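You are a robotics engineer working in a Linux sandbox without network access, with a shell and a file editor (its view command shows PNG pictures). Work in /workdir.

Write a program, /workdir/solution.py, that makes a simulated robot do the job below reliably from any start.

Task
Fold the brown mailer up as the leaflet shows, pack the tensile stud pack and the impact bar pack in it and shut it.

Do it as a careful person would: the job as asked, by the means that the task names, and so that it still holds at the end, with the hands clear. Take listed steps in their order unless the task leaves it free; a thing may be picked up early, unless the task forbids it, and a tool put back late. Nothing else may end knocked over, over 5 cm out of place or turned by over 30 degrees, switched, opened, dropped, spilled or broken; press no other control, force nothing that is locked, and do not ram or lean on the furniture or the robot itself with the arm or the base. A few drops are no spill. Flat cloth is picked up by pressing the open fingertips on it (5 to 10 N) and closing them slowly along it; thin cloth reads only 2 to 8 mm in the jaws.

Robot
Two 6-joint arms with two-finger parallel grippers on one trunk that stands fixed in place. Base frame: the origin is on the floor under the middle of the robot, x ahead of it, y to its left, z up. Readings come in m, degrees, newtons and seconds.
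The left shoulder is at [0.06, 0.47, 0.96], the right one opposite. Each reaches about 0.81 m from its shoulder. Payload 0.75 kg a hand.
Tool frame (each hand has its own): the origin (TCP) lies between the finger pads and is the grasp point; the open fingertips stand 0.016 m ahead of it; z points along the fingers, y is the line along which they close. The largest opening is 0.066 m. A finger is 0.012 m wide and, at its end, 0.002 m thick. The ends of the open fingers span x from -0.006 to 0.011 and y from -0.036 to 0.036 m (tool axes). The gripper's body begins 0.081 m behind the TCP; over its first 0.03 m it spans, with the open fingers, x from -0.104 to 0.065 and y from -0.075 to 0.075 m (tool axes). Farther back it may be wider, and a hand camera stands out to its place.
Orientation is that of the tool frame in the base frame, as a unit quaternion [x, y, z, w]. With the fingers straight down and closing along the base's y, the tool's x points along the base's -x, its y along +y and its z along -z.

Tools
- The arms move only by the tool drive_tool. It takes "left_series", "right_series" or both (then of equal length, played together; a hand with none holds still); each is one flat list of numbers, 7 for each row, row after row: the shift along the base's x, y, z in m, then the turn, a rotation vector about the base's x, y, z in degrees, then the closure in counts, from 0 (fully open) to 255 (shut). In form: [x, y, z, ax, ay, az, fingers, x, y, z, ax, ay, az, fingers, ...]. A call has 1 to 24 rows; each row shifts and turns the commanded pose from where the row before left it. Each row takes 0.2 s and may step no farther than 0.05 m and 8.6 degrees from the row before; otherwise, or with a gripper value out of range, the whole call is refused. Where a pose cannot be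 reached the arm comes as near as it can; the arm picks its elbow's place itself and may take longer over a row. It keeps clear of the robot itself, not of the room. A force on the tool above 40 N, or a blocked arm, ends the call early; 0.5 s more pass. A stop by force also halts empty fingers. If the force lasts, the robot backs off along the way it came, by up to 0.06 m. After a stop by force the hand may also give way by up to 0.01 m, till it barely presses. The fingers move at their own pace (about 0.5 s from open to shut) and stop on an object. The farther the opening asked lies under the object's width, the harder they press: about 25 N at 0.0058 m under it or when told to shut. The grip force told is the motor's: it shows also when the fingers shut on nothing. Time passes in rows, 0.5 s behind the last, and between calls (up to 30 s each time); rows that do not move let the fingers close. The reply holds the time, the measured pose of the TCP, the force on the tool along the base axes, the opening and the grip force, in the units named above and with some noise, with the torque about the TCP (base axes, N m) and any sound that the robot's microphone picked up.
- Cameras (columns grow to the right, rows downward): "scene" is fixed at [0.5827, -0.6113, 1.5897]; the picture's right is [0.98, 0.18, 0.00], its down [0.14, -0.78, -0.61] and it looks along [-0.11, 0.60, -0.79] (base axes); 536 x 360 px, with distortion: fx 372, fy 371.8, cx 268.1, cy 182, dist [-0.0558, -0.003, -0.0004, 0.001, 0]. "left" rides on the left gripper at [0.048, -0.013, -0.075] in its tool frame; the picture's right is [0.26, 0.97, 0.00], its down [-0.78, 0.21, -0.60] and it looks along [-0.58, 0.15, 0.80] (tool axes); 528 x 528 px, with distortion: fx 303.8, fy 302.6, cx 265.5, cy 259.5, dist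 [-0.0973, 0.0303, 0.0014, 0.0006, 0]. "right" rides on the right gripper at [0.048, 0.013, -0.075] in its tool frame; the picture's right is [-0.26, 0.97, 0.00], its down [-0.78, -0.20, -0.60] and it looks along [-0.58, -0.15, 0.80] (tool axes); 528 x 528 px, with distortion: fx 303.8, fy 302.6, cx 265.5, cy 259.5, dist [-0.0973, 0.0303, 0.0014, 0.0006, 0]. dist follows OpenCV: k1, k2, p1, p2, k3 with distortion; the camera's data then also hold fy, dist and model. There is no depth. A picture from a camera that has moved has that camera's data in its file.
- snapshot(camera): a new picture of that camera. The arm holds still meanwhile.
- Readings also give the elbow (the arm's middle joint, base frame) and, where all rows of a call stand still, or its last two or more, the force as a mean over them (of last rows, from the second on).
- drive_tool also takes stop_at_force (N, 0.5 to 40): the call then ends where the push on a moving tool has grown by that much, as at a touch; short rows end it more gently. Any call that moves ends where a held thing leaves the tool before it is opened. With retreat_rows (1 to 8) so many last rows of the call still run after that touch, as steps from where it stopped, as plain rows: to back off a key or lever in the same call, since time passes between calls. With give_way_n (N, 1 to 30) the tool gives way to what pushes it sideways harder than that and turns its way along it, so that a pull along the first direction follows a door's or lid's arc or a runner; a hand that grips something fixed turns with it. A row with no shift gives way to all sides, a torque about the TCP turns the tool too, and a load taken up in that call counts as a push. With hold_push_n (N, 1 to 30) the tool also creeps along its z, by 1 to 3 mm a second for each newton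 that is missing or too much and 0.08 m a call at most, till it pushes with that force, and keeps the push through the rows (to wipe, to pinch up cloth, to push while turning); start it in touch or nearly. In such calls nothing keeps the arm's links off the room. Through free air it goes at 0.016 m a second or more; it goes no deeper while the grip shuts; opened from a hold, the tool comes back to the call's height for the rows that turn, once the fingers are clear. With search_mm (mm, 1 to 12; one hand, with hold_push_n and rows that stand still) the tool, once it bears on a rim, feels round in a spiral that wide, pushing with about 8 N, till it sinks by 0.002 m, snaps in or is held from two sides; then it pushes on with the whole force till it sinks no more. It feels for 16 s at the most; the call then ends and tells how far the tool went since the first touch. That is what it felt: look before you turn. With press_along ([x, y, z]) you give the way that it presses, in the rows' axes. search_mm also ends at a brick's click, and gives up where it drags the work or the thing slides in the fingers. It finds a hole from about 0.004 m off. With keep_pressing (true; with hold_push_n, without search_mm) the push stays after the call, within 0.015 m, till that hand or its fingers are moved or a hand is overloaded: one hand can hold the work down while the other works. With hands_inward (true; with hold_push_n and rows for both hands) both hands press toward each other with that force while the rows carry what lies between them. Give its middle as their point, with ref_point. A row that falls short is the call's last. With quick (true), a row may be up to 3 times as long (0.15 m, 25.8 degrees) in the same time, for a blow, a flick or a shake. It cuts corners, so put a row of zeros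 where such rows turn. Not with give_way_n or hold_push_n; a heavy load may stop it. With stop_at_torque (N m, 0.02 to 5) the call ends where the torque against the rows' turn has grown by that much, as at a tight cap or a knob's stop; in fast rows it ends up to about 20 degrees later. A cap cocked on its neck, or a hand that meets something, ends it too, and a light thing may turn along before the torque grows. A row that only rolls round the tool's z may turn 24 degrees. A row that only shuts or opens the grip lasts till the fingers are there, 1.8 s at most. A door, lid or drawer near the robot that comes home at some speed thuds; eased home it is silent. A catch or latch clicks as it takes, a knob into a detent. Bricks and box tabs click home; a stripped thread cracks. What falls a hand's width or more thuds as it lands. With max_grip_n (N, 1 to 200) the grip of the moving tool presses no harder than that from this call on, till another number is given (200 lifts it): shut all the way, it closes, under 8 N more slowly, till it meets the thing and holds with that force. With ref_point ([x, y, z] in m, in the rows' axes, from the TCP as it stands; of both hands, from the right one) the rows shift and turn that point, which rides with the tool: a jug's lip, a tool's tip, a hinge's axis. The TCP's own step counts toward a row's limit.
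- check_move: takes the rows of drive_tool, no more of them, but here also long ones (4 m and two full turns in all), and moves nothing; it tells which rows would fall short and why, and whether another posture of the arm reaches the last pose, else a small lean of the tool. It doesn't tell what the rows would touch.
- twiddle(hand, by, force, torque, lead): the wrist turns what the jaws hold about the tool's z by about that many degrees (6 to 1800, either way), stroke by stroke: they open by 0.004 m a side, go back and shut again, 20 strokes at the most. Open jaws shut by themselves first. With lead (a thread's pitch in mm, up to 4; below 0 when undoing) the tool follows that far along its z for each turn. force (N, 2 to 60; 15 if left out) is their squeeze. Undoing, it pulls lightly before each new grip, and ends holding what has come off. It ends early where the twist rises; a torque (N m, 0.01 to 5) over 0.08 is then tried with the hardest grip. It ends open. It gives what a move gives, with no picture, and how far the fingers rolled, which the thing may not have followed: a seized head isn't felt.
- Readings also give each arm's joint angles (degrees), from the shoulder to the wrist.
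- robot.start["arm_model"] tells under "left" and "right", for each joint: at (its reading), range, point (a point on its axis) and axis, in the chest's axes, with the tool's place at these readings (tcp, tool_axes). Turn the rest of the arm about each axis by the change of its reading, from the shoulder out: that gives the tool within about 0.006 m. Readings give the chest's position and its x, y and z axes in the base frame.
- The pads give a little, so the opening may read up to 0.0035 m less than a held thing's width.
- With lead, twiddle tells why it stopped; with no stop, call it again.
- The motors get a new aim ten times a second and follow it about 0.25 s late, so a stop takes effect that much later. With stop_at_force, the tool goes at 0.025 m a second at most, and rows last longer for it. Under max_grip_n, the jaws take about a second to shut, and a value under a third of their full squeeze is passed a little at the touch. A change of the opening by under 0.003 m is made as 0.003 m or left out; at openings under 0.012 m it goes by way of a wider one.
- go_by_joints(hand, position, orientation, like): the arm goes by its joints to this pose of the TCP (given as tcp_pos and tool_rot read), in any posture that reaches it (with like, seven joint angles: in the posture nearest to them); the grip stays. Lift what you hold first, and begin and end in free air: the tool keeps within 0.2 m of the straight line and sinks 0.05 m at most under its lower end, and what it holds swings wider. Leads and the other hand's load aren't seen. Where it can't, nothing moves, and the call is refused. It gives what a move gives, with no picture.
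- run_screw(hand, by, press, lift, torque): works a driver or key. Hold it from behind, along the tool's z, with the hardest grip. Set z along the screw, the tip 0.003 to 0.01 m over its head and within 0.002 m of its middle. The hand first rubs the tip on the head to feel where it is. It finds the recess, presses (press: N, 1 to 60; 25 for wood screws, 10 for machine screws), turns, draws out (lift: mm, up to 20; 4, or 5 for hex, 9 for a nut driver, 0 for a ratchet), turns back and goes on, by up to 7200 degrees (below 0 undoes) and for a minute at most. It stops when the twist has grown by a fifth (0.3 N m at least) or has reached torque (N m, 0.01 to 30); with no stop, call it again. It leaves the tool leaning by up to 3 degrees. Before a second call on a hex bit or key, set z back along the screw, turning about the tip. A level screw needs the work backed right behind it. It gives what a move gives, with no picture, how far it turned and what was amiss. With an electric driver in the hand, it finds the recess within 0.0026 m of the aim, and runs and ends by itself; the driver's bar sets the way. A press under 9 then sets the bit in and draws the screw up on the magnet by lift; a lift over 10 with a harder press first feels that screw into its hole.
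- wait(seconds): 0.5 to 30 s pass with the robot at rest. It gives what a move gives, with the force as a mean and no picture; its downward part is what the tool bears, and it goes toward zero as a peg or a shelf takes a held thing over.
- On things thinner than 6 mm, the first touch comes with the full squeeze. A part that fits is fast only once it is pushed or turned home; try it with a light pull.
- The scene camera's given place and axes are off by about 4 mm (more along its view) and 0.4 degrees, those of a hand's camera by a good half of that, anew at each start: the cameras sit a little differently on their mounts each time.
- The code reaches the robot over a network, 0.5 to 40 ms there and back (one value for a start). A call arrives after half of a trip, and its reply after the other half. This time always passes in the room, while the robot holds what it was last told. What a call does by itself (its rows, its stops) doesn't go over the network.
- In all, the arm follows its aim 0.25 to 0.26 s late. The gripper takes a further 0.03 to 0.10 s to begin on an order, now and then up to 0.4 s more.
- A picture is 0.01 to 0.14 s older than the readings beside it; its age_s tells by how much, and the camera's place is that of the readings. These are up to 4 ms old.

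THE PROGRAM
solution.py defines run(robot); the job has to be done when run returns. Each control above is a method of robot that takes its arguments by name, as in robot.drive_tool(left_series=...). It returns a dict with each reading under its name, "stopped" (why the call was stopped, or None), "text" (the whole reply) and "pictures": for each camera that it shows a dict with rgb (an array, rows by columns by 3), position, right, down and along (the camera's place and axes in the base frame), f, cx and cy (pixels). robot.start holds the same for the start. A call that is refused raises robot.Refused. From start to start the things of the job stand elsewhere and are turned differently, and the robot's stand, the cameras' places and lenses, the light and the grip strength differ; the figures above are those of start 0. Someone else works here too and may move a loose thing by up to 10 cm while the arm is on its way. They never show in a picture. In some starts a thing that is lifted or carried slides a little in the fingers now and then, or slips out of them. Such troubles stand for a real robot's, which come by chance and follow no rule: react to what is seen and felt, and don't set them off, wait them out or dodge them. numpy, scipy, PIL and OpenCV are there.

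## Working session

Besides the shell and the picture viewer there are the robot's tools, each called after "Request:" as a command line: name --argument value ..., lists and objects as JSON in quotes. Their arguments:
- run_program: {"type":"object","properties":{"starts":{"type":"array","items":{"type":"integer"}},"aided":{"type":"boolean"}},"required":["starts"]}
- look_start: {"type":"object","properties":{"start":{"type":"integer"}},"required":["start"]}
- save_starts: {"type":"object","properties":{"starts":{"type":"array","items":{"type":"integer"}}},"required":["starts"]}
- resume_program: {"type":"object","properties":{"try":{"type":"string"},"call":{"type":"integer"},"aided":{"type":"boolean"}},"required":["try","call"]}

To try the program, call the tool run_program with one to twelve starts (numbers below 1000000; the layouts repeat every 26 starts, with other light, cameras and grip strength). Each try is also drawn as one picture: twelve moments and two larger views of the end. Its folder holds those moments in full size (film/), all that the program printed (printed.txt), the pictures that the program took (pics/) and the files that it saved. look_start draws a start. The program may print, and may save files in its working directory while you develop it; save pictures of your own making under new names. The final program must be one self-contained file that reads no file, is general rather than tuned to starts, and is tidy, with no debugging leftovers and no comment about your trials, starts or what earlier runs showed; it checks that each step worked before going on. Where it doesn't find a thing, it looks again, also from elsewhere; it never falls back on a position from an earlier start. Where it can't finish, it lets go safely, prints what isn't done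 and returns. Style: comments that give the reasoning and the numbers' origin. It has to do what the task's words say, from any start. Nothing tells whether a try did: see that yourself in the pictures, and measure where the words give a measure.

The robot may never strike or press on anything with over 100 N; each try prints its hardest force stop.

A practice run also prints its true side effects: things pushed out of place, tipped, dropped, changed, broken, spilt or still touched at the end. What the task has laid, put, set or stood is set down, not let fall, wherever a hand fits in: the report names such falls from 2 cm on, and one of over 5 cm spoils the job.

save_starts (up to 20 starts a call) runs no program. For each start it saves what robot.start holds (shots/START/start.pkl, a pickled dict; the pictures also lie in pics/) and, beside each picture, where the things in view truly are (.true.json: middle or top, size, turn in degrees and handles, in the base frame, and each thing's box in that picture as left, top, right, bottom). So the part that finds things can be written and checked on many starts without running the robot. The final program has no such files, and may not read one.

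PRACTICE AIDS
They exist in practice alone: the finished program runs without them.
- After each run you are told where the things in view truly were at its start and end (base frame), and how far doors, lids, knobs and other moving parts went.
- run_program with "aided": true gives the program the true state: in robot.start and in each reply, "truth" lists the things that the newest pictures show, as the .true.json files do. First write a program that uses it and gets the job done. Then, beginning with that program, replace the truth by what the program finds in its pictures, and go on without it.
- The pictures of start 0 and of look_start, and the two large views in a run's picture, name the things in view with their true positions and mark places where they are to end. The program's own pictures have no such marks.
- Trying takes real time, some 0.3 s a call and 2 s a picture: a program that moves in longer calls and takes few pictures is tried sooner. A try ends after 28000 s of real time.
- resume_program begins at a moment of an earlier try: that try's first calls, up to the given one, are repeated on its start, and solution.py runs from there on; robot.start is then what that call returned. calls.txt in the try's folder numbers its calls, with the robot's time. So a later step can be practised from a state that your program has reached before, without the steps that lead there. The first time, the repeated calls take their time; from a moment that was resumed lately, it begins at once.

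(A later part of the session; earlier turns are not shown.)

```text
start 561: the program ran to its end; ended at 1538 s after 759 calls; force stops 0; side effects: none; picture: runs/123_start561/film.png
truly, at the start (base frame, m): brown mailer middle [0.338, 0.052, 0.741], turned -27.0 degrees; tensile stud pack middle [0.546, -0.194, 0.756], turned 70.0 degrees; brown mailer inside top [0.339, 0.055, 0.743], turned -27.0 degrees; impact bar pack middle [0.636, -0.227, 0.756], turned 70.0 degrees; brown mailer back wall middle [0.379, 0.133, 0.741], turned to -0.0 degrees (shut 90.0, open 0.0); brown mailer left back ear middle [0.269, 0.187, 0.741], turned to 0.0 degrees (shut 90.0, open 0.0); brown mailer left outer wall middle [0.223, 0.109, 0.741], turned to 0.0 degrees (shut 90.0, open 0.0); brown mailer lid middle [0.419, 0.213, 0.741], turned to -0.0 degrees (shut 90.0, open 0.0); brown mailer left lid wing middle [0.322, 0.263, 0.741], turned to 0.0 degrees (shut 90.0, open 0.0); brown mailer left wall top middle [0.194, 0.124, 0.741], turned to 0.0 degrees (shut 90.0, open 0.0); brown mailer left inner wall middle [0.165, 0.138, 0.741], turned to 0.0 degrees (shut 90.0, open 0.0); brown mailer right back ear middle [0.487, 0.077, 0.741], turned to 0.0 degrees (shut 90.0, open 0.0); brown mailer front wall middle [0.297, -0.029, 0.741], turned to 0.0 degrees (shut 90.0, open 0.0); brown mailer left front ear middle [0.188, 0.026, 0.741], turned to -0.0 degrees (shut 90.0, open 0.0); brown mailer right outer wall middle [0.452, -0.006, 0.741], turned to 0.0 degrees (shut 90.0, open 0.0); brown mailer right lid wing middle [0.517, 0.165, 0.741], turned to 0.0 degrees (shut 90.0, open 0.0)
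truly, at the end (base frame, m): brown mailer left wall top middle [0.371, 0.125, 0.801], turned to 80.5 degrees (shut 90.0, open 0.0); brown mailer left outer wall middle [0.371, 0.128, 0.771], turned to 89.6 degrees (shut 90.0, open 0.0); brown mailer left lid wing middle [0.372, 0.117, 0.776], turned to 89.0 degrees (shut 90.0, open 0.0); brown mailer left inner wall middle [0.371, 0.121, 0.773], turned to 98.7 degrees (shut 90.0, open 0.0); brown mailer right wall top middle [0.39, -0.064, 0.801], turned to 80.2 degrees (shut 90.0, open 0.0); brown mailer right outer wall middle [0.391, -0.068, 0.771], turned to 89.6 degrees (shut 90.0, open 0.0); brown mailer right inner wall middle [0.39, -0.061, 0.773], turned to 99.0 degrees (shut 90.0, open 0.0); brown mailer right lid wing middle [0.389, -0.057, 0.776], turned to 89.0 degrees (shut 90.0, open 0.0); brown mailer lid middle [0.381, 0.03, 0.798], turned to 91.0 degrees (shut 90.0, open 0.0); mailer leaflet middle [0.637, 0.391, 0.873], turned -55.0 degrees; brown mailer front wall middle [0.319, 0.024, 0.771], turned to 89.2 degrees (shut 90.0, open 0.0); brown mailer tuck flap middle [0.322, 0.024, 0.77], turned to 88.6 degrees (shut 90.0, open 0.0); brown mailer back wall middle [0.441, 0.036, 0.771], turned to 91.2 degrees (shut 90.0, open 0.0); dispatch board middle [0.591, -0.211, 0.744], turned 70.0 degrees
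truly, parts that move: brown mailer back wall turns from 90 (shut) to 0 (open) degrees: -0 at the start, -0 to 145.3 on the way, 91.2 at the end; brown mailer left back ear turns from 90 (shut) to 0 (open) degrees: 0 at the start, -24.9 to 153.8 on the way, 89.6 at the end; brown mailer left outer wall turns from 90 (shut) to 0 (open) degrees: 0 at the start, 0 to 90.4 on the way, 89.6 at the end; brown mailer lid turns from 90 (shut) to 0 (open) degrees: -0 at the start, -37.3 to 91 on the way, 91 at the end; brown mailer left lid wing turns from 90 (shut) to 0 (open) degrees: 0 at the start, 0 to 92.1 on the way, 89 at the end; brown mailer left wall top turns from 90 (shut) to 0 (open) degrees: 0 at the start, -0.2 to 98.5 on the way, 80.5 at the end; brown mailer left inner wall turns from 90 (shut) to 0 (open) degrees: 0 at the start, 0 to 109.4 on the way, 98.7 at the end; brown mailer right back ear turns from 90 (shut) to 0 (open) degrees: 0 at the start, -9.7 to 149.1 on the way, 89.6 at the end
The mailer is folded, packed and shut.

start 562: the program ran to its end; ended at 1691 s after 832 calls; force stops 0; side effects: none; picture: runs/123_start562/film.png
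truly, at the start (base frame, m): brown mailer middle [0.27, 0.146, 0.741], turned -34.0 degrees; tensile stud pack middle [0.482, -0.089, 0.756], turned 135.0 degrees; brown mailer inside top [0.272, 0.15, 0.743], turned -34.0 degrees; impact bar pack middle [0.55, -0.02, 0.756], turned 135.0 degrees; brown mailer back wall middle [0.321, 0.222, 0.741], turned to -0.0 degrees (shut 90.0, open 0.0); brown mailer right lid wing middle [0.462, 0.235, 0.741], turned to 0.0 degrees (shut 90.0, open 0.0); brown mailer right back ear middle [0.421, 0.152, 0.741], turned to 0.0 degrees (shut 90.0, open 0.0); brown mailer lid middle [0.371, 0.295, 0.741], turned to -0.0 degrees (shut 90.0, open 0.0); brown mailer right outer wall middle [0.376, 0.074, 0.741], turned to 0.0 degrees (shut 90.0, open 0.0); brown mailer tuck flap middle [0.419, 0.366, 0.741], turned to -0.0 degrees (shut 90.0, open 0.0); brown mailer right wall top middle [0.403, 0.056, 0.741], turned to 0.0 degrees (shut 90.0, open 0.0); brown mailer left lid wing middle [0.282, 0.358, 0.741], turned to 0.0 degrees (shut 90.0, open 0.0); brown mailer left back ear middle [0.219, 0.289, 0.741], turned to 0.0 degrees (shut 90.0, open 0.0); brown mailer right inner wall middle [0.43, 0.038, 0.741], turned to 0.0 degrees (shut 90.0, open 0.0); brown mailer left outer wall middle [0.164, 0.218, 0.741], turned to 0.0 degrees (shut 90.0, open 0.0); brown mailer front wall middle [0.219, 0.071, 0.741], turned to 0.0 degrees (shut 90.0, open 0.0)
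truly, at the end (base frame, m): brown mailer left wall top middle [0.357, 0.138, 0.801], turned to 80.3 degrees (shut 90.0, open 0.0); brown mailer left outer wall middle [0.357, 0.141, 0.771], turned to 89.6 degrees (shut 90.0, open 0.0); brown mailer left lid wing middle [0.358, 0.13, 0.776], turned to 89.0 degrees (shut 90.0, open 0.0); brown mailer left inner wall middle [0.358, 0.134, 0.773], turned to 99.0 degrees (shut 90.0, open 0.0); brown mailer right wall top middle [0.375, -0.051, 0.801], turned to 80.3 degrees (shut 90.0, open 0.0); brown mailer lid middle [0.367, 0.043, 0.798], turned to 91.0 degrees (shut 90.0, open 0.0); brown mailer right outer wall middle [0.376, -0.055, 0.771], turned to 89.6 degrees (shut 90.0, open 0.0); brown mailer right inner wall middle [0.375, -0.048, 0.773], turned to 98.9 degrees (shut 90.0, open 0.0); brown mailer front wall middle [0.305, 0.038, 0.771], turned to 89.2 degrees (shut 90.0, open 0.0); brown mailer back wall middle [0.427, 0.049, 0.771], turned to 91.2 degrees (shut 90.0, open 0.0); mailer leaflet middle [0.582, 0.541, 0.873], turned -27.0 degrees; dispatch board middle [0.54, -0.076, 0.744], turned 139.0 degrees
truly, parts that move: brown mailer back wall turns from 90 (shut) to 0 (open) degrees: -0 at the start, -0 to 146.7 on the way, 91.2 at the end; brown mailer right lid wing turns from 90 (shut) to 0 (open) degrees: 0 at the start, -4.4 to 91 on the way, 89 at the end; brown mailer right back ear turns from 90 (shut) to 0 (open) degrees: 0 at the start, -27.9 to 152.6 on the way, 89.6 at the end; brown mailer lid turns from 90 (shut) to 0 (open) degrees: -0 at the start, -43.9 to 91 on the way, 91 at the end; brown mailer right outer wall turns from 90 (shut) to 0 (open) degrees: 0 at the start, -0.9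 to 90.4 on the way, 89.6 at the end; brown mailer tuck flap turns from 90 (shut) to 0 (open) degrees: -0 at the start, -0 to 122.4 on the way, 88.6 at the end; brown mailer right wall top turns from 90 (shut) to 0 (open) degrees: 0 at the start, 0 to 98.3 on the way, 80.3 at the end; brown mailer left lid wing turns from 90 (shut) to 0 (open) degrees: 0 at the start, -29.1 to 90.2 on the way, 89 at the end
The mailer is folded, packed and shut.

start 563: the program ran to its end; ended at 1510 s after 747 calls; force stops 0; side effects: none; picture: runs/123_start563/film.png
truly, at the start (base frame, m): brown mailer middle [0.334, 0.153, 0.741], turned -71.0 degrees; tensile stud pack middle [0.645, -0.115, 0.756], turned -128.0 degrees; brown mailer inside top [0.338, 0.154, 0.743], turned -71.0 degrees; impact bar pack middle [0.569, -0.056, 0.756], turned -128.0 degrees; brown mailer left outer wall middle [0.292, 0.274, 0.741], turned to 0.0 degrees (shut 90.0, open 0.0); brown mailer left back ear middle [0.379, 0.298, 0.741], turned to 0.0 degrees (shut 90.0, open 0.0); brown mailer back wall middle [0.42, 0.182, 0.741], turned to -0.0 degrees (shut 90.0, open 0.0); brown mailer left wall top middle [0.282, 0.305, 0.741], turned to 0.0 degrees (shut 90.0, open 0.0); brown mailer left inner wall middle [0.271, 0.335, 0.741], turned to 0.0 degrees (shut 90.0, open 0.0); brown mailer left front ear middle [0.209, 0.239, 0.741], turned to -0.0 degrees (shut 90.0, open 0.0); brown mailer left lid wing middle [0.47, 0.315, 0.741], turned to 0.0 degrees (shut 90.0, open 0.0); brown mailer front wall middle [0.248, 0.123, 0.741], turned to 0.0 degrees (shut 90.0, open 0.0); brown mailer lid middle [0.505, 0.211, 0.741], turned to -0.0 degrees (shut 90.0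, open 0.0); brown mailer right back ear middle [0.459, 0.066, 0.741], turned to 0.0 degrees (shut 90.0, open 0.0); brown mailer right outer wall middle [0.376, 0.032, 0.741], turned to 0.0 degrees (shut 90.0, open 0.0); brown mailer right lid wing middle [0.541, 0.109, 0.741], turned to 0.0 degrees (shut 90.0, open 0.0)
truly, at the end (base frame, m): brown mailer left wall top middle [0.372, 0.151, 0.801], turned to 81.0 degrees (shut 90.0, open 0.0); brown mailer left outer wall middle [0.372, 0.154, 0.771], turned to 89.6 degrees (shut 90.0, open 0.0); brown mailer left lid wing middle [0.372, 0.143, 0.776], turned to 89.0 degrees (shut 90.0, open 0.0); brown mailer left inner wall middle [0.372, 0.147, 0.773], turned to 98.2 degrees (shut 90.0, open 0.0); brown mailer lid middle [0.373, 0.055, 0.798], turned to 91.0 degrees (shut 90.0, open 0.0); brown mailer right wall top middle [0.373, -0.04, 0.801], turned to 80.0 degrees (shut 90.0, open 0.0); brown mailer front wall middle [0.31, 0.055, 0.771], turned to 89.1 degrees (shut 90.0, open 0.0); brown mailer tuck flap middle [0.313, 0.055, 0.77], turned to 88.6 degrees (shut 90.0, open 0.0); brown mailer right outer wall middle [0.373, -0.043, 0.771], turned to 89.6 degrees (shut 90.0, open 0.0); brown mailer right inner wall middle [0.373, -0.036, 0.773], turned to 99.2 degrees (shut 90.0, open 0.0); brown mailer right lid wing middle [0.372, -0.032, 0.776], turned to 89.0 degrees (shut 90.0, open 0.0); brown mailer back wall middle [0.433, 0.056, 0.771], turned to 91.3 degrees (shut 90.0, open 0.0); mailer leaflet middle [0.666, 0.475, 0.873], turned -61.0 degrees; dispatch board middle [0.608, -0.086, 0.744], turned -128.0 degrees
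truly, parts that move: brown mailer left outer wall turns from 90 (shut) to 0 (open) degrees: 0 at the start, 0 to 90.5 on the way, 89.6 at the end; brown mailer left back ear turns from 90 (shut) to 0 (open) degrees: 0 at the start, -28.3 to 151.4 on the way, 89.6 at the end; brown mailer back wall turns from 90 (shut) to 0 (open) degrees: -0 at the start, -0 to 147.2 on the way, 91.3 at the end; brown mailer left wall top turns from 90 (shut) to 0 (open) degrees: 0 at the start, 0 to 98.2 on the way, 81 at the end; brown mailer left inner wall turns from 90 (shut) to 0 (open) degrees: 0 at the start, 0 to 109.5 on the way, 98.2 at the end; brown mailer left front ear turns from 90 (shut) to 0 (open) degrees: -0 at the start, -24.3 to 172 on the way, 89.6 at the end; brown mailer left lid wing turns from 90 (shut) to 0 (open) degrees: 0 at the start, 0 to 93.3 on the way, 89 at the end; brown mailer front wall turns from 90 (shut) to 0 (open) degrees: 0 at the start, -0.1 to 145.3 on the way, 89.1 at the end
The mailer is folded, packed and shut.

start 564: the program ran to its end; ended at 1547 s after 815 calls; force stops 1, the hardest at 40 N; side effects: none; picture: runs/123_start564/film.png
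truly, at the start (base frame, m): brown mailer middle [0.246, 0.156, 0.741], turned -45.0 degrees; tensile stud pack middle [0.561, -0.071, 0.756], turned -127.0 degrees; brown mailer inside top [0.249, 0.159, 0.743], turned -45.0 degrees; impact bar pack middle [0.484, -0.013, 0.756], turned -127.0 degrees; brown mailer tuck flap middle [0.434, 0.345, 0.741], turned to -0.0 degrees (shut 90.0, open 0.0); mailer leaflet middle [0.574, 0.489, 0.873], turned -33.0 degrees; brown mailer lid middle [0.373, 0.284, 0.741], turned to -0.0 degrees (shut 90.0, open 0.0); brown mailer left lid wing middle [0.297, 0.362, 0.741], turned to 0.0 degrees (shut 90.0, open 0.0); brown mailer right lid wing middle [0.451, 0.208, 0.741], turned to 0.0 degrees (shut 90.0, open 0.0); brown mailer back wall middle [0.31, 0.221, 0.741], turned to -0.0 degrees (shut 90.0, open 0.0); brown mailer left back ear middle [0.223, 0.306, 0.741], turned to 0.0 degrees (shut 90.0, open 0.0); brown mailer right back ear middle [0.396, 0.134, 0.741], turned to 0.0 degrees (shut 90.0, open 0.0); brown mailer left outer wall middle [0.155, 0.246, 0.741], turned to 0.0 degrees (shut 90.0, open 0.0); brown mailer right outer wall middle [0.337, 0.066, 0.741], turned to 0.0 degrees (shut 90.0, open 0.0); brown mailer right wall top middle [0.36, 0.043, 0.741], turned to 0.0 degrees (shut 90.0, open 0.0); brown mailer right inner wall middle [0.383, 0.02, 0.741], turned to 0.0 degrees (shut 90.0, open 0.0)
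truly, at the end (base frame, m): brown mailer middle [0.345, 0.011, 0.741], turned -93.0 degrees; tensile stud pack middle [0.605, -0.234, 0.748], turned -120.0 degrees; brown mailer inside top [0.349, 0.011, 0.743], turned -93.0 degrees; impact bar pack middle [0.528, -0.203, 0.748], turned -180.0 degrees; brown mailer right inner wall middle [0.335, -0.178, 0.757], turned to 10.0 degrees (shut 90.0, open 0.0); brown mailer left lid wing middle [0.479, 0.111, 0.84], turned to -18.9 degrees (shut 90.0, open 0.0); brown mailer right lid wing middle [0.462, -0.105, 0.844], turned to -1.3 degrees (shut 90.0, open 0.0); brown mailer right wall top middle [0.336, -0.15, 0.743], turned to 17.6 degrees (shut 90.0, open 0.0); brown mailer right front ear middle [0.273, -0.107, 0.77], turned to 5.9 degrees (shut 90.0, open 0.0); brown mailer right back ear middle [0.388, -0.086, 0.778], turned to 90.6 degrees (shut 90.0, open 0.0); brown mailer right outer wall middle [0.338, -0.117, 0.742], turned to 0.0 degrees (shut 90.0, open 0.0); brown mailer left back ear middle [0.398, 0.103, 0.778], turned to 90.7 degrees (shut 90.0, open 0.0); brown mailer tuck flap middle [0.519, 0.001, 0.911], turned to 0.7 degrees (shut 90.0, open 0.0); brown mailer left inner wall middle [0.356, 0.204, 0.742], turned to -0.1 degrees (shut 90.0, open 0.0); brown mailer left front ear middle [0.309, 0.107, 0.776], turned to 91.3 degrees (shut 90.0, open 0.0); brown mailer left wall top middle [0.354, 0.171, 0.742], turned to -0.0 degrees (shut 90.0, open 0.0)
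truly, parts that move: brown mailer tuck flap turns from 90 (shut) to 0 (open) degrees: -0 at the start, -0.1 to 0.8 on the way, 0.7 at the end; brown mailer lid turns from 90 (shut) to 0 (open) degrees: -0 at the start, -37.6 to 10.4 on the way, -14.7 at the end; brown mailer left lid wing turns from 90 (shut) to 0 (open) degrees: 0 at the start, -37.8 to 7.2 on the way, -18.9 at the end; brown mailer right lid wing turns from 90 (shut) to 0 (open) degrees: 0 at the start, -2.4 to 0 on the way, -1.3 at the end; brown mailer back wall turns from 90 (shut) to 0 (open) degrees: -0 at the start, -0 to 143.4 on the way, 66.7 at the end; brown mailer left back ear turns from 90 (shut) to 0 (open) degrees: 0 at the start, -32.5 to 151.8 on the way, 90.7 at the end; brown mailer right back ear turns from 90 (shut) to 0 (open) degrees: 0 at the start, -18.6 to 151.9 on the way, 90.6 at the end; brown mailer left outer wall turns from 90 (shut) to 0 (open) degrees: 0 at the start, 0 to 2 on the way, 0.3 at the end
Stopped: the outer wall stays flat. Not done: roll the right wall in; roll the left wall in; pack the tensile stud pack; pack the impact bar pack; fold the wings in; tuck the flap in; shut the lid.

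start 565: the program ran to its end; ended at 1486 s after 744 calls; force stops 0; side effects: none; picture: runs/123_start565/film.png
truly, at the start (base frame, m): brown mailer middle [0.299, 0.062, 0.741], turned -43.0 degrees; tensile stud pack middle [0.626, -0.254, 0.756], turned -167.0 degrees; brown mailer inside top [0.302, 0.065, 0.743], turned -43.0 degrees; impact bar pack middle [0.604, -0.16, 0.756], turned -167.0 degrees; brown mailer back wall middle [0.361, 0.129, 0.741], turned to -0.0 degrees (shut 90.0, open 0.0); brown mailer left back ear middle [0.271, 0.211, 0.741], turned to 0.0 degrees (shut 90.0, open 0.0); brown mailer lid middle [0.422, 0.194, 0.741], turned to -0.0 degrees (shut 90.0, open 0.0); brown mailer left outer wall middle [0.206, 0.149, 0.741], turned to 0.0 degrees (shut 90.0, open 0.0); brown mailer left lid wing middle [0.343, 0.269, 0.741], turned to 0.0 degrees (shut 90.0, open 0.0); brown mailer left wall top middle [0.182, 0.171, 0.741], turned to 0.0 degrees (shut 90.0, open 0.0); brown mailer right back ear middle [0.45, 0.045, 0.741], turned to 0.0 degrees (shut 90.0, open 0.0); brown mailer front wall middle [0.238, -0.005, 0.741], turned to 0.0 degrees (shut 90.0, open 0.0); brown mailer right outer wall middle [0.393, -0.025, 0.741], turned to 0.0 degrees (shut 90.0, open 0.0); brown mailer right lid wing middle [0.503, 0.121, 0.741], turned to 0.0 degrees (shut 90.0, open 0.0); brown mailer left inner wall middle [0.158, 0.193, 0.741], turned to 0.0 degrees (shut 90.0, open 0.0); brown mailer tuck flap middle [0.481, 0.257, 0.741], turned to -0.0 degrees (shut 90.0, open 0.0)
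truly, at the end (base frame, m): brown mailer left wall top middle [0.352, 0.132, 0.801], turned to 81.1 degrees (shut 90.0, open 0.0); brown mailer left outer wall middle [0.351, 0.135, 0.771], turned to 89.6 degrees (shut 90.0, open 0.0); brown mailer left lid wing middle [0.352, 0.124, 0.776], turned to 89.0 degrees (shut 90.0, open 0.0); brown mailer left inner wall middle [0.352, 0.128, 0.773], turned to 98.1 degrees (shut 90.0, open 0.0); brown mailer right wall top middle [0.371, -0.057, 0.801], turned to 80.7 degrees (shut 90.0, open 0.0); brown mailer lid middle [0.362, 0.037, 0.798], turned to 91.0 degrees (shut 90.0, open 0.0); brown mailer right outer wall middle [0.372, -0.061, 0.771], turned to 89.6 degrees (shut 90.0, open 0.0); brown mailer right inner wall middle [0.371, -0.053, 0.773], turned to 98.6 degrees (shut 90.0, open 0.0); brown mailer front wall middle [0.3, 0.031, 0.771], turned to 89.2 degrees (shut 90.0, open 0.0); brown mailer back wall middle [0.422, 0.044, 0.771], turned to 91.2 degrees (shut 90.0, open 0.0); mailer leaflet middle [0.681, 0.393, 0.873], turned -59.0 degrees; dispatch board middle [0.615, -0.207, 0.744], turned -167.0 degrees
truly, parts that move: brown mailer back wall turns from 90 (shut) to 0 (open) degrees: -0 at the start, -0 to 146.5 on the way, 91.2 at the end; brown mailer left back ear turns from 90 (shut) to 0 (open) degrees: 0 at the start, -27.9 to 154.2 on the way, 89.6 at the end; brown mailer lid turns from 90 (shut) to 0 (open) degrees: -0 at the start, -44.5 to 91 on the way, 91 at the end; brown mailer left outer wall turns from 90 (shut) to 0 (open) degrees: 0 at the start, 0 to 90.5 on the way, 89.6 at the end; brown mailer left lid wing turns from 90 (shut) to 0 (open) degrees: 0 at the start, 0 to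 93.4 on the way, 89 at the end; brown mailer left wall top turns from 90 (shut) to 0 (open) degrees: 0 at the start, 0 to 97.8 on the way, 81.1 at the end; brown mailer right back ear turns from 90 (shut) to 0 (open) degrees: 0 at the start, -27.9 to 150.6 on the way, 89.6 at the end; brown mailer front wall turns from 90 (shut) to 0 (open) degrees: 0 at the start, 0 to 143.1 on the way, 89.2 at the end
The mailer is folded, packed and shut.

start 566: the program ran to its end; ended at 1619 s after 787 calls; force stops 0; side effects: none; picture: runs/123_start566/film.png
truly, at the start (base frame, m): brown mailer middle [0.328, 0.115, 0.741], turned -16.0 degrees; tensile stud pack middle [0.526, -0.177, 0.756], turned 137.0 degrees; brown mailer inside top [0.329, 0.119, 0.743], turned -16.0 degrees; impact bar pack middle [0.591, -0.106, 0.756], turned 137.0 degrees; brown mailer back wall middle [0.352, 0.203, 0.741], turned to -0.0 degrees (shut 90.0, open 0.0); brown mailer left back ear middle [0.234, 0.234, 0.741], turned to 0.0 degrees (shut 90.0, open 0.0); brown mailer left outer wall middle [0.205, 0.149, 0.741], turned to 0.0 degrees (shut 90.0, open 0.0); brown mailer front wall middle [0.304, 0.027, 0.741], turned to 0.0 degrees (shut 90.0, open 0.0); brown mailer lid middle [0.376, 0.289, 0.741], turned to -0.0 degrees (shut 90.0, open 0.0); brown mailer left wall top middle [0.173, 0.158, 0.741], turned to 0.0 degrees (shut 90.0, open 0.0); brown mailer right back ear middle [0.47, 0.169, 0.741], turned to 0.0 degrees (shut 90.0, open 0.0); brown mailer right outer wall middle [0.451, 0.081, 0.741], turned to 0.0 degrees (shut 90.0, open 0.0); brown mailer left lid wing middle [0.272, 0.319, 0.741], turned to 0.0 degrees (shut 90.0, open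 0.0); brown mailer left front ear middle [0.186, 0.061, 0.741], turned to -0.0 degrees (shut 90.0, open 0.0); brown mailer left inner wall middle [0.142, 0.166, 0.741], turned to 0.0 degrees (shut 90.0, open 0.0); brown mailer right wall top middle [0.483, 0.072, 0.741], turned to 0.0 degrees (shut 90.0, open 0.0)
truly, at the end (base frame, m): brown mailer left wall top middle [0.354, 0.131, 0.801], turned to 80.0 degrees (shut 90.0, open 0.0); brown mailer left outer wall middle [0.353, 0.135, 0.771], turned to 89.6 degrees (shut 90.0, open 0.0); brown mailer left lid wing middle [0.354, 0.124, 0.776], turned to 88.9 degrees (shut 90.0, open 0.0); brown mailer left inner wall middle [0.354, 0.128, 0.773], turned to 99.2 degrees (shut 90.0, open 0.0); brown mailer right wall top middle [0.373, -0.058, 0.801], turned to 80.1 degrees (shut 90.0, open 0.0); brown mailer lid middle [0.363, 0.037, 0.798], turned to 91.0 degrees (shut 90.0, open 0.0); brown mailer right outer wall middle [0.373, -0.061, 0.771], turned to 89.6 degrees (shut 90.0, open 0.0); brown mailer right inner wall middle [0.372, -0.054, 0.773], turned to 99.1 degrees (shut 90.0, open 0.0); brown mailer front wall middle [0.301, 0.031, 0.771], turned to 89.2 degrees (shut 90.0, open 0.0); brown mailer tuck flap middle [0.304, 0.031, 0.77], turned to 88.6 degrees (shut 90.0, open 0.0); brown mailer back wall middle [0.424, 0.043, 0.771], turned to 91.2 degrees (shut 90.0, open 0.0); mailer leaflet middle [0.637, 0.464, 0.873], turned -32.0 degrees; dispatch board middle [0.559, -0.142, 0.744], turned 137.0 degrees
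truly, parts that move: brown mailer back wall turns from 90 (shut) to 0 (open) degrees: -0 at the start, -0 to 145.7 on the way, 91.2 at the end; brown mailer left back ear turns from 90 (shut) to 0 (open) degrees: 0 at the start, -25 to 156.3 on the way, 89.6 at the end; brown mailer left outer wall turns from 90 (shut) to 0 (open) degrees: 0 at the start, 0 to 90.5 on the way, 89.6 at the end; brown mailer front wall turns from 90 (shut) to 0 (open) degrees: 0 at the start, 0 to 142.4 on the way, 89.2 at the end; brown mailer lid turns from 90 (shut) to 0 (open) degrees: -0 at the start, -37.9 to 91 on the way, 91 at the end; brown mailer left wall top turns from 90 (shut) to 0 (open) degrees: 0 at the start, -1.1 to 98.2 on the way, 80 at the end; brown mailer right back ear turns from 90 (shut) to 0 (open) degrees: 0 at the start, -9.3 to 148.8 on the way, 89.6 at the end; brown mailer right outer wall turns from 90 (shut) to 0 (open) degrees: 0 at the start, 0 to 90.4 on the way, 89.6 at the end
The mailer is folded, packed and shut.

start 567: the program ran to its end; ended at 1566 s after 788 calls; force stops 0; side effects: none; picture: runs/123_start567/film.png
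truly, at the start (base frame, m): brown mailer middle [0.369, 0.101, 0.741], turned -62.0 degrees; tensile stud pack middle [0.674, -0.163, 0.756], turned -142.0 degrees; brown mailer inside top [0.373, 0.103, 0.743], turned -62.0 degrees; impact bar pack middle [0.615, -0.087, 0.756], turned -142.0 degrees; brown mailer left outer wall middle [0.309, 0.214, 0.741], turned to 0.0 degrees (shut 90.0, open 0.0); brown mailer front wall middle [0.289, 0.058, 0.741], turned to 0.0 degrees (shut 90.0, open 0.0); brown mailer left front ear middle [0.233, 0.167, 0.741], turned to -0.0 degrees (shut 90.0, open 0.0); brown mailer left wall top middle [0.294, 0.243, 0.741], turned to 0.0 degrees (shut 90.0, open 0.0); brown mailer back wall middle [0.45, 0.144, 0.741], turned to -0.0 degrees (shut 90.0, open 0.0); brown mailer left back ear middle [0.391, 0.251, 0.741], turned to 0.0 degrees (shut 90.0, open 0.0); brown mailer left inner wall middle [0.279, 0.271, 0.741], turned to 0.0 degrees (shut 90.0, open 0.0); brown mailer right outer wall middle [0.43, -0.012, 0.741], turned to 0.0 degrees (shut 90.0, open 0.0); brown mailer right front ear middle [0.348, -0.049, 0.741], turned to -0.0 degrees (shut 90.0, open 0.0); brown mailer lid middle [0.529, 0.186, 0.741], turned to -0.0 degrees (shut 90.0, open 0.0); brown mailer right back ear middle [0.506, 0.035, 0.741], turned to 0.0 degrees (shut 90.0, open 0.0); brown mailer left lid wing middle [0.479, 0.282, 0.741], turned to 0.0 degrees (shut 90.0, open 0.0)
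truly, at the end (base frame, m): brown mailer left wall top middle [0.371, 0.122, 0.801], turned to 79.9 degrees (shut 90.0, open 0.0); brown mailer left outer wall middle [0.371, 0.125, 0.771], turned to 89.6 degrees (shut 90.0, open 0.0); brown mailer left lid wing middle [0.372, 0.114, 0.776], turned to 89.0 degrees (shut 90.0, open 0.0); brown mailer left inner wall middle [0.372, 0.118, 0.773], turned to 99.3 degrees (shut 90.0, open 0.0); brown mailer right wall top middle [0.389, -0.068, 0.801], turned to 80.2 degrees (shut 90.0, open 0.0); brown mailer right outer wall middle [0.39, -0.071, 0.771], turned to 89.6 degrees (shut 90.0, open 0.0); brown mailer right inner wall middle [0.389, -0.064, 0.773], turned to 99.1 degrees (shut 90.0, open 0.0); brown mailer right lid wing middle [0.388, -0.06, 0.776], turned to 89.0 degrees (shut 90.0, open 0.0); brown mailer lid middle [0.381, 0.027, 0.798], turned to 91.0 degrees (shut 90.0, open 0.0); brown mailer front wall middle [0.319, 0.021, 0.771], turned to 89.2 degrees (shut 90.0, open 0.0); brown mailer tuck flap middle [0.322, 0.021, 0.77], turned to 88.6 degrees (shut 90.0, open 0.0); brown mailer back wall middle [0.441, 0.032, 0.771], turned to 91.2 degrees (shut 90.0, open 0.0); mailer leaflet middle [0.644, 0.439, 0.873], turned -39.0 degrees; dispatch board middle [0.645, -0.125, 0.744], turned -142.0 degrees
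truly, parts that move: brown mailer left outer wall turns from 90 (shut) to 0 (open) degrees: 0 at the start, 0 to 90.2 on the way, 89.6 at the end; brown mailer front wall turns from 90 (shut) to 0 (open) degrees: 0 at the start, 0 to 145.7 on the way, 89.2 at the end; brown mailer left front ear turns from 90 (shut) to 0 (open) degrees: -0 at the start, -25 to 153.9 on the way, 89.5 at the end; brown mailer left wall top turns from 90 (shut) to 0 (open) degrees: 0 at the start, 0 to 98.3 on the way, 79.9 at the end; brown mailer back wall turns from 90 (shut) to 0 (open) degrees: -0 at the start, -0 to 146.3 on the way, 91.2 at the end; brown mailer left back ear turns from 90 (shut) to 0 (open) degrees: 0 at the start, -27.9 to 153.3 on the way, 89.6 at the end; brown mailer left inner wall turns from 90 (shut) to 0 (open) degrees: 0 at the start, -0.1 to 107.3 on the way, 99.3 at the end; brown mailer right outer wall turns from 90 (shut) to 0 (open) degrees: 0 at the start, 0 to 90.2 on the way, 89.6 at the end
The mailer is folded, packed and shut.

start 568: the program ran to its end; ended at 1678 s after 851 calls; force stops 0; side effects: none; picture: runs/123_start568/film.png
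truly, at the start (base frame, m): brown mailer middle [0.355, 0.045, 0.741], turned -29.0 degrees; tensile stud pack middle [0.683, -0.151, 0.756], turned -78.0 degrees; brown mailer inside top [0.357, 0.049, 0.743], turned -29.0 degrees; impact bar pack middle [0.589, -0.17, 0.756], turned -78.0 degrees; brown mailer back wall middle [0.399, 0.125, 0.741], turned to -0.0 degrees (shut 90.0, open 0.0); brown mailer left outer wall middle [0.243, 0.108, 0.741], turned to 0.0 degrees (shut 90.0, open 0.0); brown mailer left back ear middle [0.292, 0.183, 0.741], turned to 0.0 degrees (shut 90.0, open 0.0); brown mailer left wall top middle [0.214, 0.124, 0.741], turned to 0.0 degrees (shut 90.0, open 0.0); brown mailer front wall middle [0.31, -0.034, 0.741], turned to 0.0 degrees (shut 90.0, open 0.0); brown mailer lid middle [0.443, 0.203, 0.741], turned to -0.0 degrees (shut 90.0, open 0.0); brown mailer left front ear middle [0.204, 0.027, 0.741], turned to -0.0 degrees (shut 90.0, open 0.0); brown mailer left lid wing middle [0.349, 0.257, 0.741], turned to 0.0 degrees (shut 90.0, open 0.0); brown mailer left inner wall middle [0.186, 0.14, 0.741], turned to 0.0 degrees (shut 90.0, open 0.0); brown mailer right back ear middle [0.505, 0.064, 0.741], turned to 0.0 degrees (shut 90.0, open 0.0); brown mailer right outer wall middle [0.466, -0.017, 0.741], turned to 0.0 degrees (shut 90.0, open 0.0); brown mailer right wall top middle [0.495, -0.033, 0.741], turned to 0.0 degrees (shut 90.0, open 0.0)
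truly, at the end (base frame, m): brown mailer left wall top middle [0.368, 0.159, 0.801], turned to 80.1 degrees (shut 90.0, open 0.0); brown mailer left outer wall middle [0.368, 0.162, 0.771], turned to 89.6 degrees (shut 90.0, open 0.0); brown mailer left lid wing middle [0.369, 0.151, 0.776], turned to 89.0 degrees (shut 90.0, open 0.0); brown mailer left inner wall middle [0.369, 0.155, 0.773], turned to 99.1 degrees (shut 90.0, open 0.0); brown mailer lid middle [0.381, 0.065, 0.798], turned to 91.0 degrees (shut 90.0, open 0.0); brown mailer front wall middle [0.319, 0.057, 0.771], turned to 89.2 degrees (shut 90.0, open 0.0); brown mailer right wall top middle [0.393, -0.03, 0.801], turned to 80.2 degrees (shut 90.0, open 0.0); brown mailer back wall middle [0.441, 0.072, 0.771], turned to 91.2 degrees (shut 90.0, open 0.0); brown mailer right outer wall middle [0.393, -0.033, 0.771], turned to 89.6 degrees (shut 90.0, open 0.0); brown mailer right inner wall middle [0.392, -0.026, 0.773], turned to 99.0 degrees (shut 90.0, open 0.0); dispatch board middle [0.636, -0.161, 0.744], turned -78.0 degrees
truly, parts that move: brown mailer back wall turns from 90 (shut) to 0 (open) degrees: -0 at the start, -0 to 147.4 on the way, 91.2 at the end; brown mailer left outer wall turns from 90 (shut) to 0 (open) degrees: 0 at the start, 0 to 90.5 on the way, 89.6 at the end; brown mailer left back ear turns from 90 (shut) to 0 (open) degrees: 0 at the start, -29.3 to 152.1 on the way, 89.6 at the end; brown mailer left wall top turns from 90 (shut) to 0 (open) degrees: 0 at the start, -1.5 to 98.4 on the way, 80.1 at the end; brown mailer front wall turns from 90 (shut) to 0 (open) degrees: 0 at the start, 0 to 143.6 on the way, 89.2 at the end; brown mailer lid turns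 from 90 (shut) to 0 (open) degrees: -0 at the start, -38.9 to 91 on the way, 91 at the end; brown mailer left front ear turns from 90 (shut) to 0 (open) degrees: -0 at the start, -19.7 to 157.3 on the way, 89.5 at the end; brown mailer left lid wing turns from 90 (shut) to 0 (open) degrees: 0 at the start, -0.5 to 92.7 on the way, 89 at the end
The mailer is folded, packed and shut.

start 569: the program ran to its end; ended at 1502 s after 732 calls; force stops 0; side effects: none; picture: runs/123_start569/film.png
truly, at the start (base frame, m): brown mailer middle [0.328, 0.038, 0.741], turned -22.0 degrees; tensile stud pack middle [0.58, -0.146, 0.756], turned 63.0 degrees; brown mailer inside top [0.33, 0.042, 0.743], turned -22.0 degrees; impact bar pack middle [0.666, -0.189, 0.756], turned 63.0 degrees; dispatch board middle [0.623, -0.167, 0.744], turned 63.0 degrees; brown mailer back wall middle [0.363, 0.123, 0.741], turned to -0.0 degrees (shut 90.0, open 0.0); brown mailer left back ear middle [0.249, 0.168, 0.741], turned to 0.0 degrees (shut 90.0, open 0.0); brown mailer lid middle [0.397, 0.205, 0.741], turned to -0.0 degrees (shut 90.0, open 0.0); brown mailer right front ear middle [0.407, -0.091, 0.741], turned to -0.0 degrees (shut 90.0, open 0.0); brown mailer left outer wall middle [0.21, 0.087, 0.741], turned to 0.0 degrees (shut 90.0, open 0.0); brown mailer left lid wing middle [0.297, 0.248, 0.741], turned to 0.0 degrees (shut 90.0, open 0.0); brown mailer left wall top middle [0.18, 0.099, 0.741], turned to 0.0 degrees (shut 90.0, open 0.0); brown mailer right back ear middle [0.476, 0.075, 0.741], turned to 0.0 degrees (shut 90.0, open 0.0); brown mailer front wall middle [0.294, -0.046, 0.741], turned to 0.0 degrees (shut 90.0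, open 0.0); brown mailer right lid wing middle [0.498, 0.165, 0.741], turned to 0.0 degrees (shut 90.0, open 0.0); brown mailer left inner wall middle [0.15, 0.112, 0.741], turned to 0.0 degrees (shut 90.0, open 0.0)
truly, at the end (base frame, m): brown mailer left wall top middle [0.361, 0.163, 0.801], turned to 80.2 degrees (shut 90.0, open 0.0); brown mailer left outer wall middle [0.36, 0.166, 0.771], turned to 89.6 degrees (shut 90.0, open 0.0); brown mailer left lid wing middle [0.362, 0.155, 0.776], turned to 89.0 degrees (shut 90.0, open 0.0); brown mailer left inner wall middle [0.361, 0.159, 0.773], turned to 99.0 degrees (shut 90.0, open 0.0); brown mailer lid middle [0.372, 0.068, 0.798], turned to 90.9 degrees (shut 90.0, open 0.0); brown mailer front wall middle [0.311, 0.061, 0.771], turned to 89.1 degrees (shut 90.0, open 0.0); brown mailer tuck flap middle [0.314, 0.061, 0.77], turned to 88.6 degrees (shut 90.0, open 0.0); brown mailer back wall middle [0.433, 0.075, 0.771], turned to 91.3 degrees (shut 90.0, open 0.0); brown mailer right wall top middle [0.383, -0.027, 0.801], turned to 80.6 degrees (shut 90.0, open 0.0); brown mailer right outer wall middle [0.384, -0.03, 0.771], turned to 89.6 degrees (shut 90.0, open 0.0); brown mailer right inner wall middle [0.383, -0.023, 0.773], turned to 98.6 degrees (shut 90.0, open 0.0); brown mailer right lid wing middle [0.382, -0.019, 0.776], turned to 89.0 degrees (shut 90.0, open 0.0); mailer leaflet middle [0.65, 0.433, 0.873], turned -33.0 degrees; dispatch board middle [0.624, -0.167, 0.744], turned 63.0 degrees
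truly, parts that move: brown mailer back wall turns from 90 (shut) to 0 (open) degrees: -0 at the start, -0 to 146.3 on the way, 91.3 at the end; brown mailer left back ear turns from 90 (shut) to 0 (open) degrees: 0 at the start, -27 to 151.8 on the way, 89.6 at the end; brown mailer lid turns from 90 (shut) to 0 (open) degrees: -0 at the start, -38.4 to 91 on the way, 90.9 at the end; brown mailer right front ear turns from 90 (shut) to 0 (open) degrees: -0 at the start, -15.7 to 150.3 on the way, 89.5 at the end; brown mailer left outer wall turns from 90 (shut) to 0 (open) degrees: 0 at the start, 0 to 90.4 on the way, 89.6 at the end; brown mailer left lid wing turns from 90 (shut) to 0 (open) degrees: 0 at the start, -1 to 92.4 on the way, 89 at the end; brown mailer left wall top turns from 90 (shut) to 0 (open) degrees: 0 at the start, -0.2 to 98 on the way, 80.2 at the end; brown mailer right back ear turns from 90 (shut) to 0 (open) degrees: 0 at the start, -27 to 150.1 on the way, 89.6 at the end
The mailer is folded, packed and shut.
```

```bash
cd /workdir; cmp solution.py old/solution_final17.py && echo unchanged; OMP_NUM_THREADS=1 python dev/inside.py view/inside123.png runs/123_start55[89] runs/123_start56[01235-9] 2>&1 | tail -3; grep -n -i "stop\|force" runs/123_start564/calls.txt | grep -v stop_at | cut -c1-200 | head; tail -3 runs/123_start564/calls.txt | cut -c1-200; ls runs/123_start564/pics | tail -40
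```

```text
unchanged
813 1544.9 s drive_tool
814 1545.7 s drive_tool
815 1547.4 s drive_tool
775_scene.json
775_scene.png
786_right.json
786_right.png
787_scene.json
787_scene.png
795_left.json
795_left.png
796_right.json
796_right.png
797_scene.json
797_scene.png
802_right.json
802_right.png
803_scene.json
803_scene.png
813_left.json
813_left.png
814_right.json
814_right.png
815_scene.json
815_scene.png
820_right.json
820_right.png
821_scene.json
821_scene.png
834_right.json
834_right.png
835_scene.json
835_scene.png
843_right.json
843_right.png
844_scene.json
844_scene.png
852_left.json
852_left.png
853_right.json
853_right.png
854_scene.json
854_scene.png
```

View /workdir/view/inside123.png

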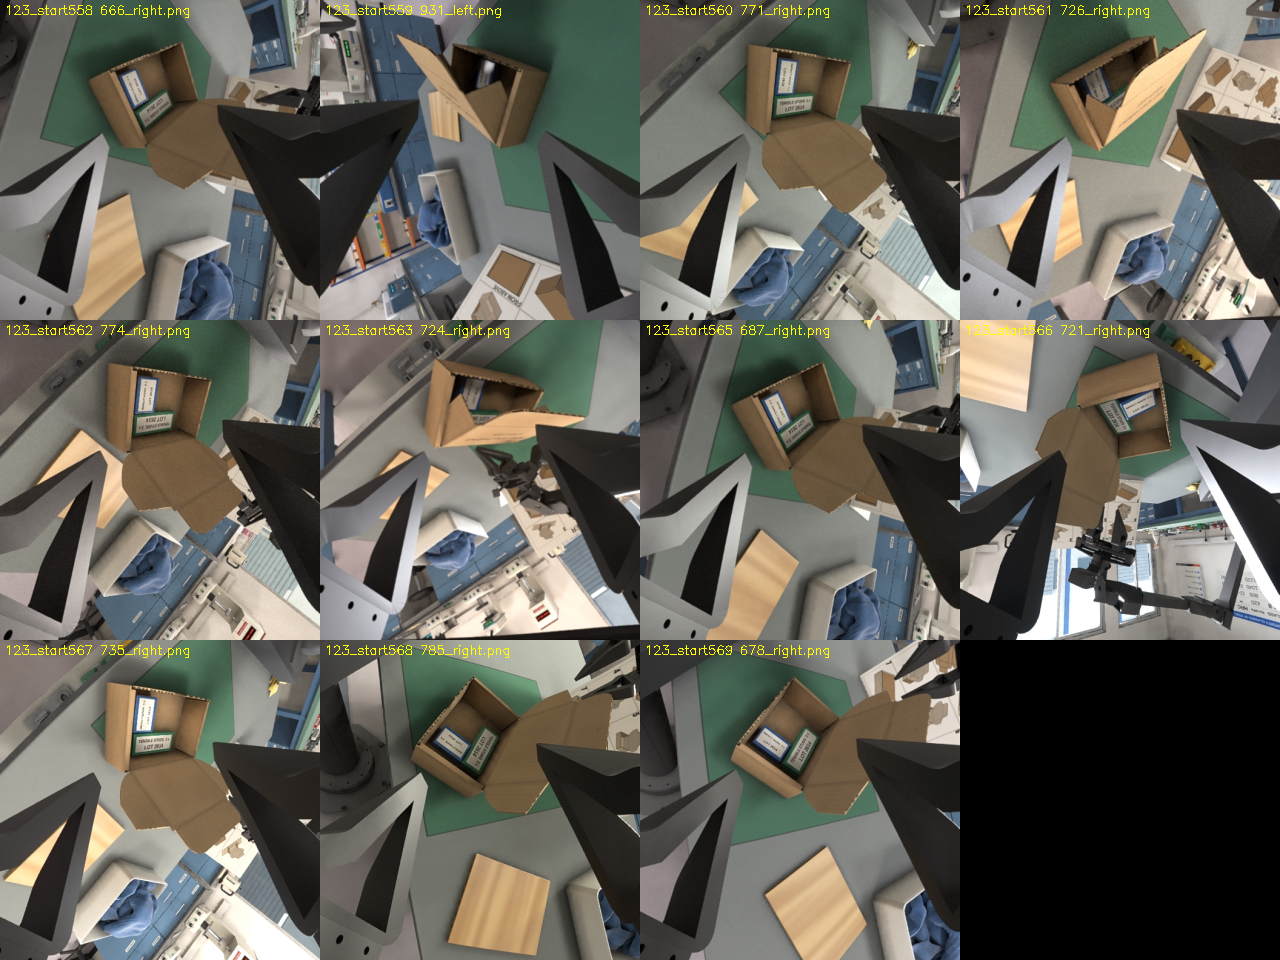

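View /workdir/runs/123_start564/film.png

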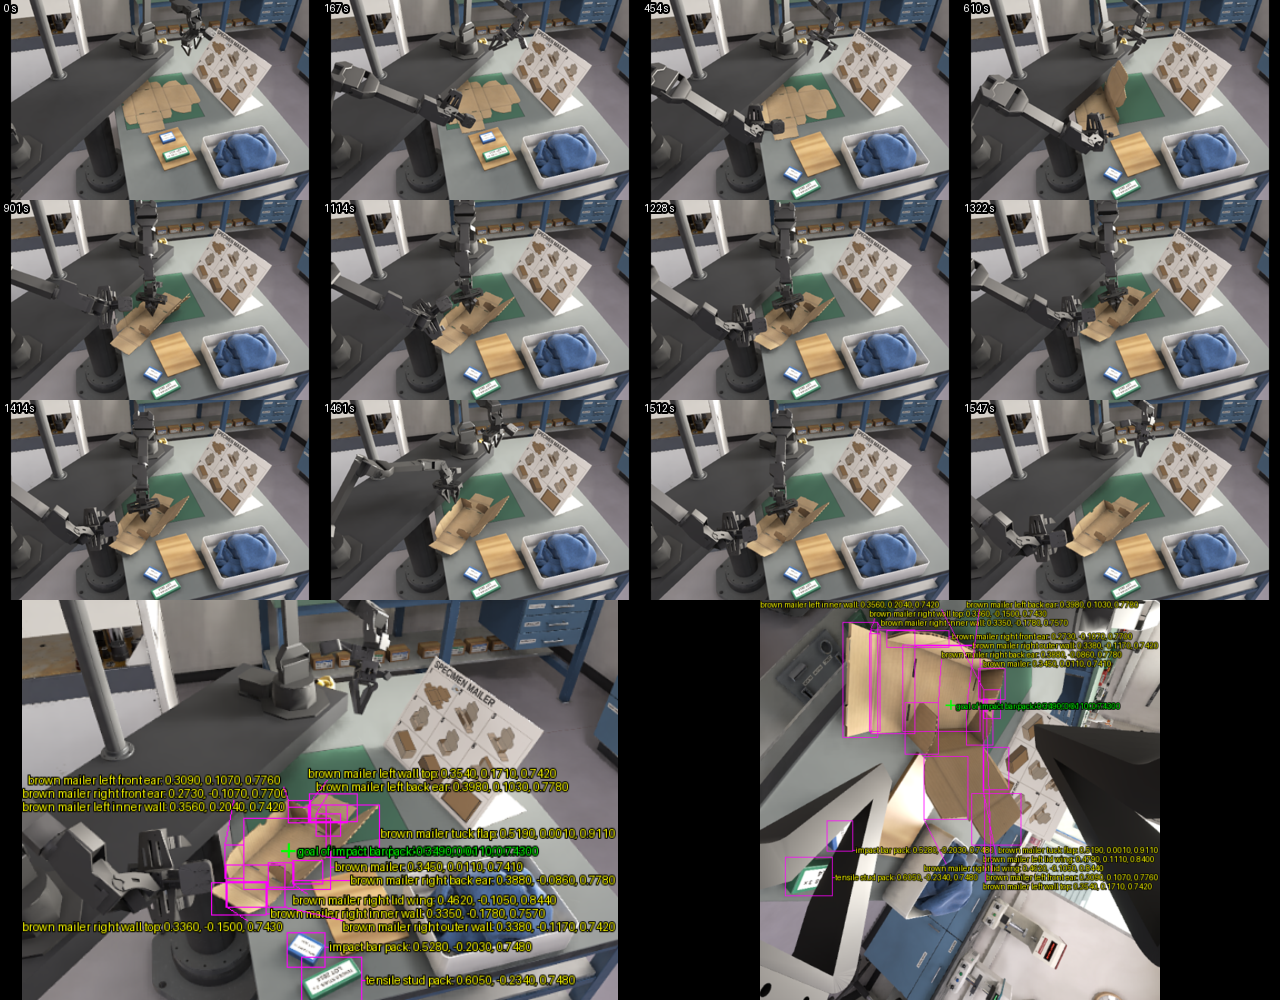

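```bash
cd /workdir; python - <<'E'
import glob,os,cv2,numpy as np
def sheet(files,out,cols=4,size=320):
    T=[]
    for f in files:
        im=cv2.resize(cv2.imread(f),(size,size)); cv2.putText(im,os.path.basename(f),(4,14),0,.5,(0,255,255),1); T.append(im)
    while len(T)%cols: T.append(np.zeros_like(T[0]))
    cv2.imwrite(out,np.vstack([np.hstack(T[i:i+cols]) for i in range(0,len(T),cols)]))
n=lambda f:int(os.path.basename(f).split('_')[0])
F=sorted(glob.glob('runs/123_start559/pics/*_right.png'),key=n)
sheet([f for f in F if 800<n(f)<935][-8:],'view/p559.png')
F=sorted(glob.glob('runs/123_start564/pics/*_right.png'),key=n)
print([n(f) for f in F])
sheet([f for f in F if 440<n(f)<720][:16],'view/p564.png')
E
head -3 runs/123_start564/calls.txt; cat runs/123_start564/printed.txt; sed -n '/^def look(/,/^def /p' src/e_looking.py
```

```text
[0, 52, 56, 60, 63, 68, 72, 79, 82, 87, 92, 96, 102, 117, 120, 126, 131, 135, 138, 143, 148, 154, 163, 167, 170, 173, 178, 182, 187, 196, 200, 220, 228, 251, 255, 280, 299, 306, 393, 414, 421, 447, 467, 484, 489, 505, 523, 542, 581, 587, 605, 618, 629, 639, 644, 658, 669, 679, 699, 704, 717, 726, 736, 754, 759, 774, 786, 796, 802, 814, 820, 834, 843, 853]
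1 0.8 s go_by_joints
2 1.6 s go_by_joints
3 4.6 s drive_tool
Stopped: the outer wall stays flat. Not done: roll the right wall in; roll the left wall in; pack the tensile stud pack; pack the impact bar pack; fold the wings in; tuck the flap in; shut the lid.
def look(cell, ranges=None, hands=HANDS, move=True, slack=0, focus=(), doubts=None, either=()):
    """Brings the mailer's pose and creases up to date from new pictures.

    ranges   the creases that may have changed, each with (lowest, highest[, step]) of its angle
    slack    how far the mailer may have slid, if by more than a few mm
    either   the states that a double wall may be in, the hoped-for one first
    """
    ranges = ranges or {}
    if move:
        for hand in hands:
            go_to_lookout(cell, hand, [*ranges, *focus])
    cell.wait(STILL)
    cameras = [cell.snapshot(name) for name in (*hands, 'scene')]
    locked = [name for side in SIDES if side.hand in cell.latched for name in side.ears + side.walls]
    doubts = {**{name: 2. for name in CREASES if name not in locked}, **(doubts or {})}
    mailer = Mailer(cell.box, cell.angles)
    if slack:
        search(mailer, cameras[-1], places_near(cell.box, slack, 6, slack * .6, 3), 6)
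    options = [(track(mailer, cameras, ranges, doubts, either), mailer)]
    if options[0][0] < GOOD_FIT:
        # Someone may have moved the mailer, or a wall that isn't locked yet may have fallen back.
        moved = seek_mailer(cell, cameras[-1])
        wide = {name: (min(angle, 0) - 24, 100, 3) for name, angle in cell.angles.items()
                if angle > 4 or name in ranges or name == 'lid'}
        wide.update({name: span for name, span in ranges.items() if span[1] > 100})
        for fallen in [Mailer(T, cell.angles) for T in (cell.box, moved.pose) if not cell.latched]:
            options.append((track(fallen, cameras, wide, doubts) - .05, fallen))
        options.append((track(moved, cameras, ranges, doubts, either), moved))
    mailer = max(options, key=lambda option: option[0])[1]
    cell.box, cell.angles = mailer.pose, mailer.angles


def glance(cell, hand):
```

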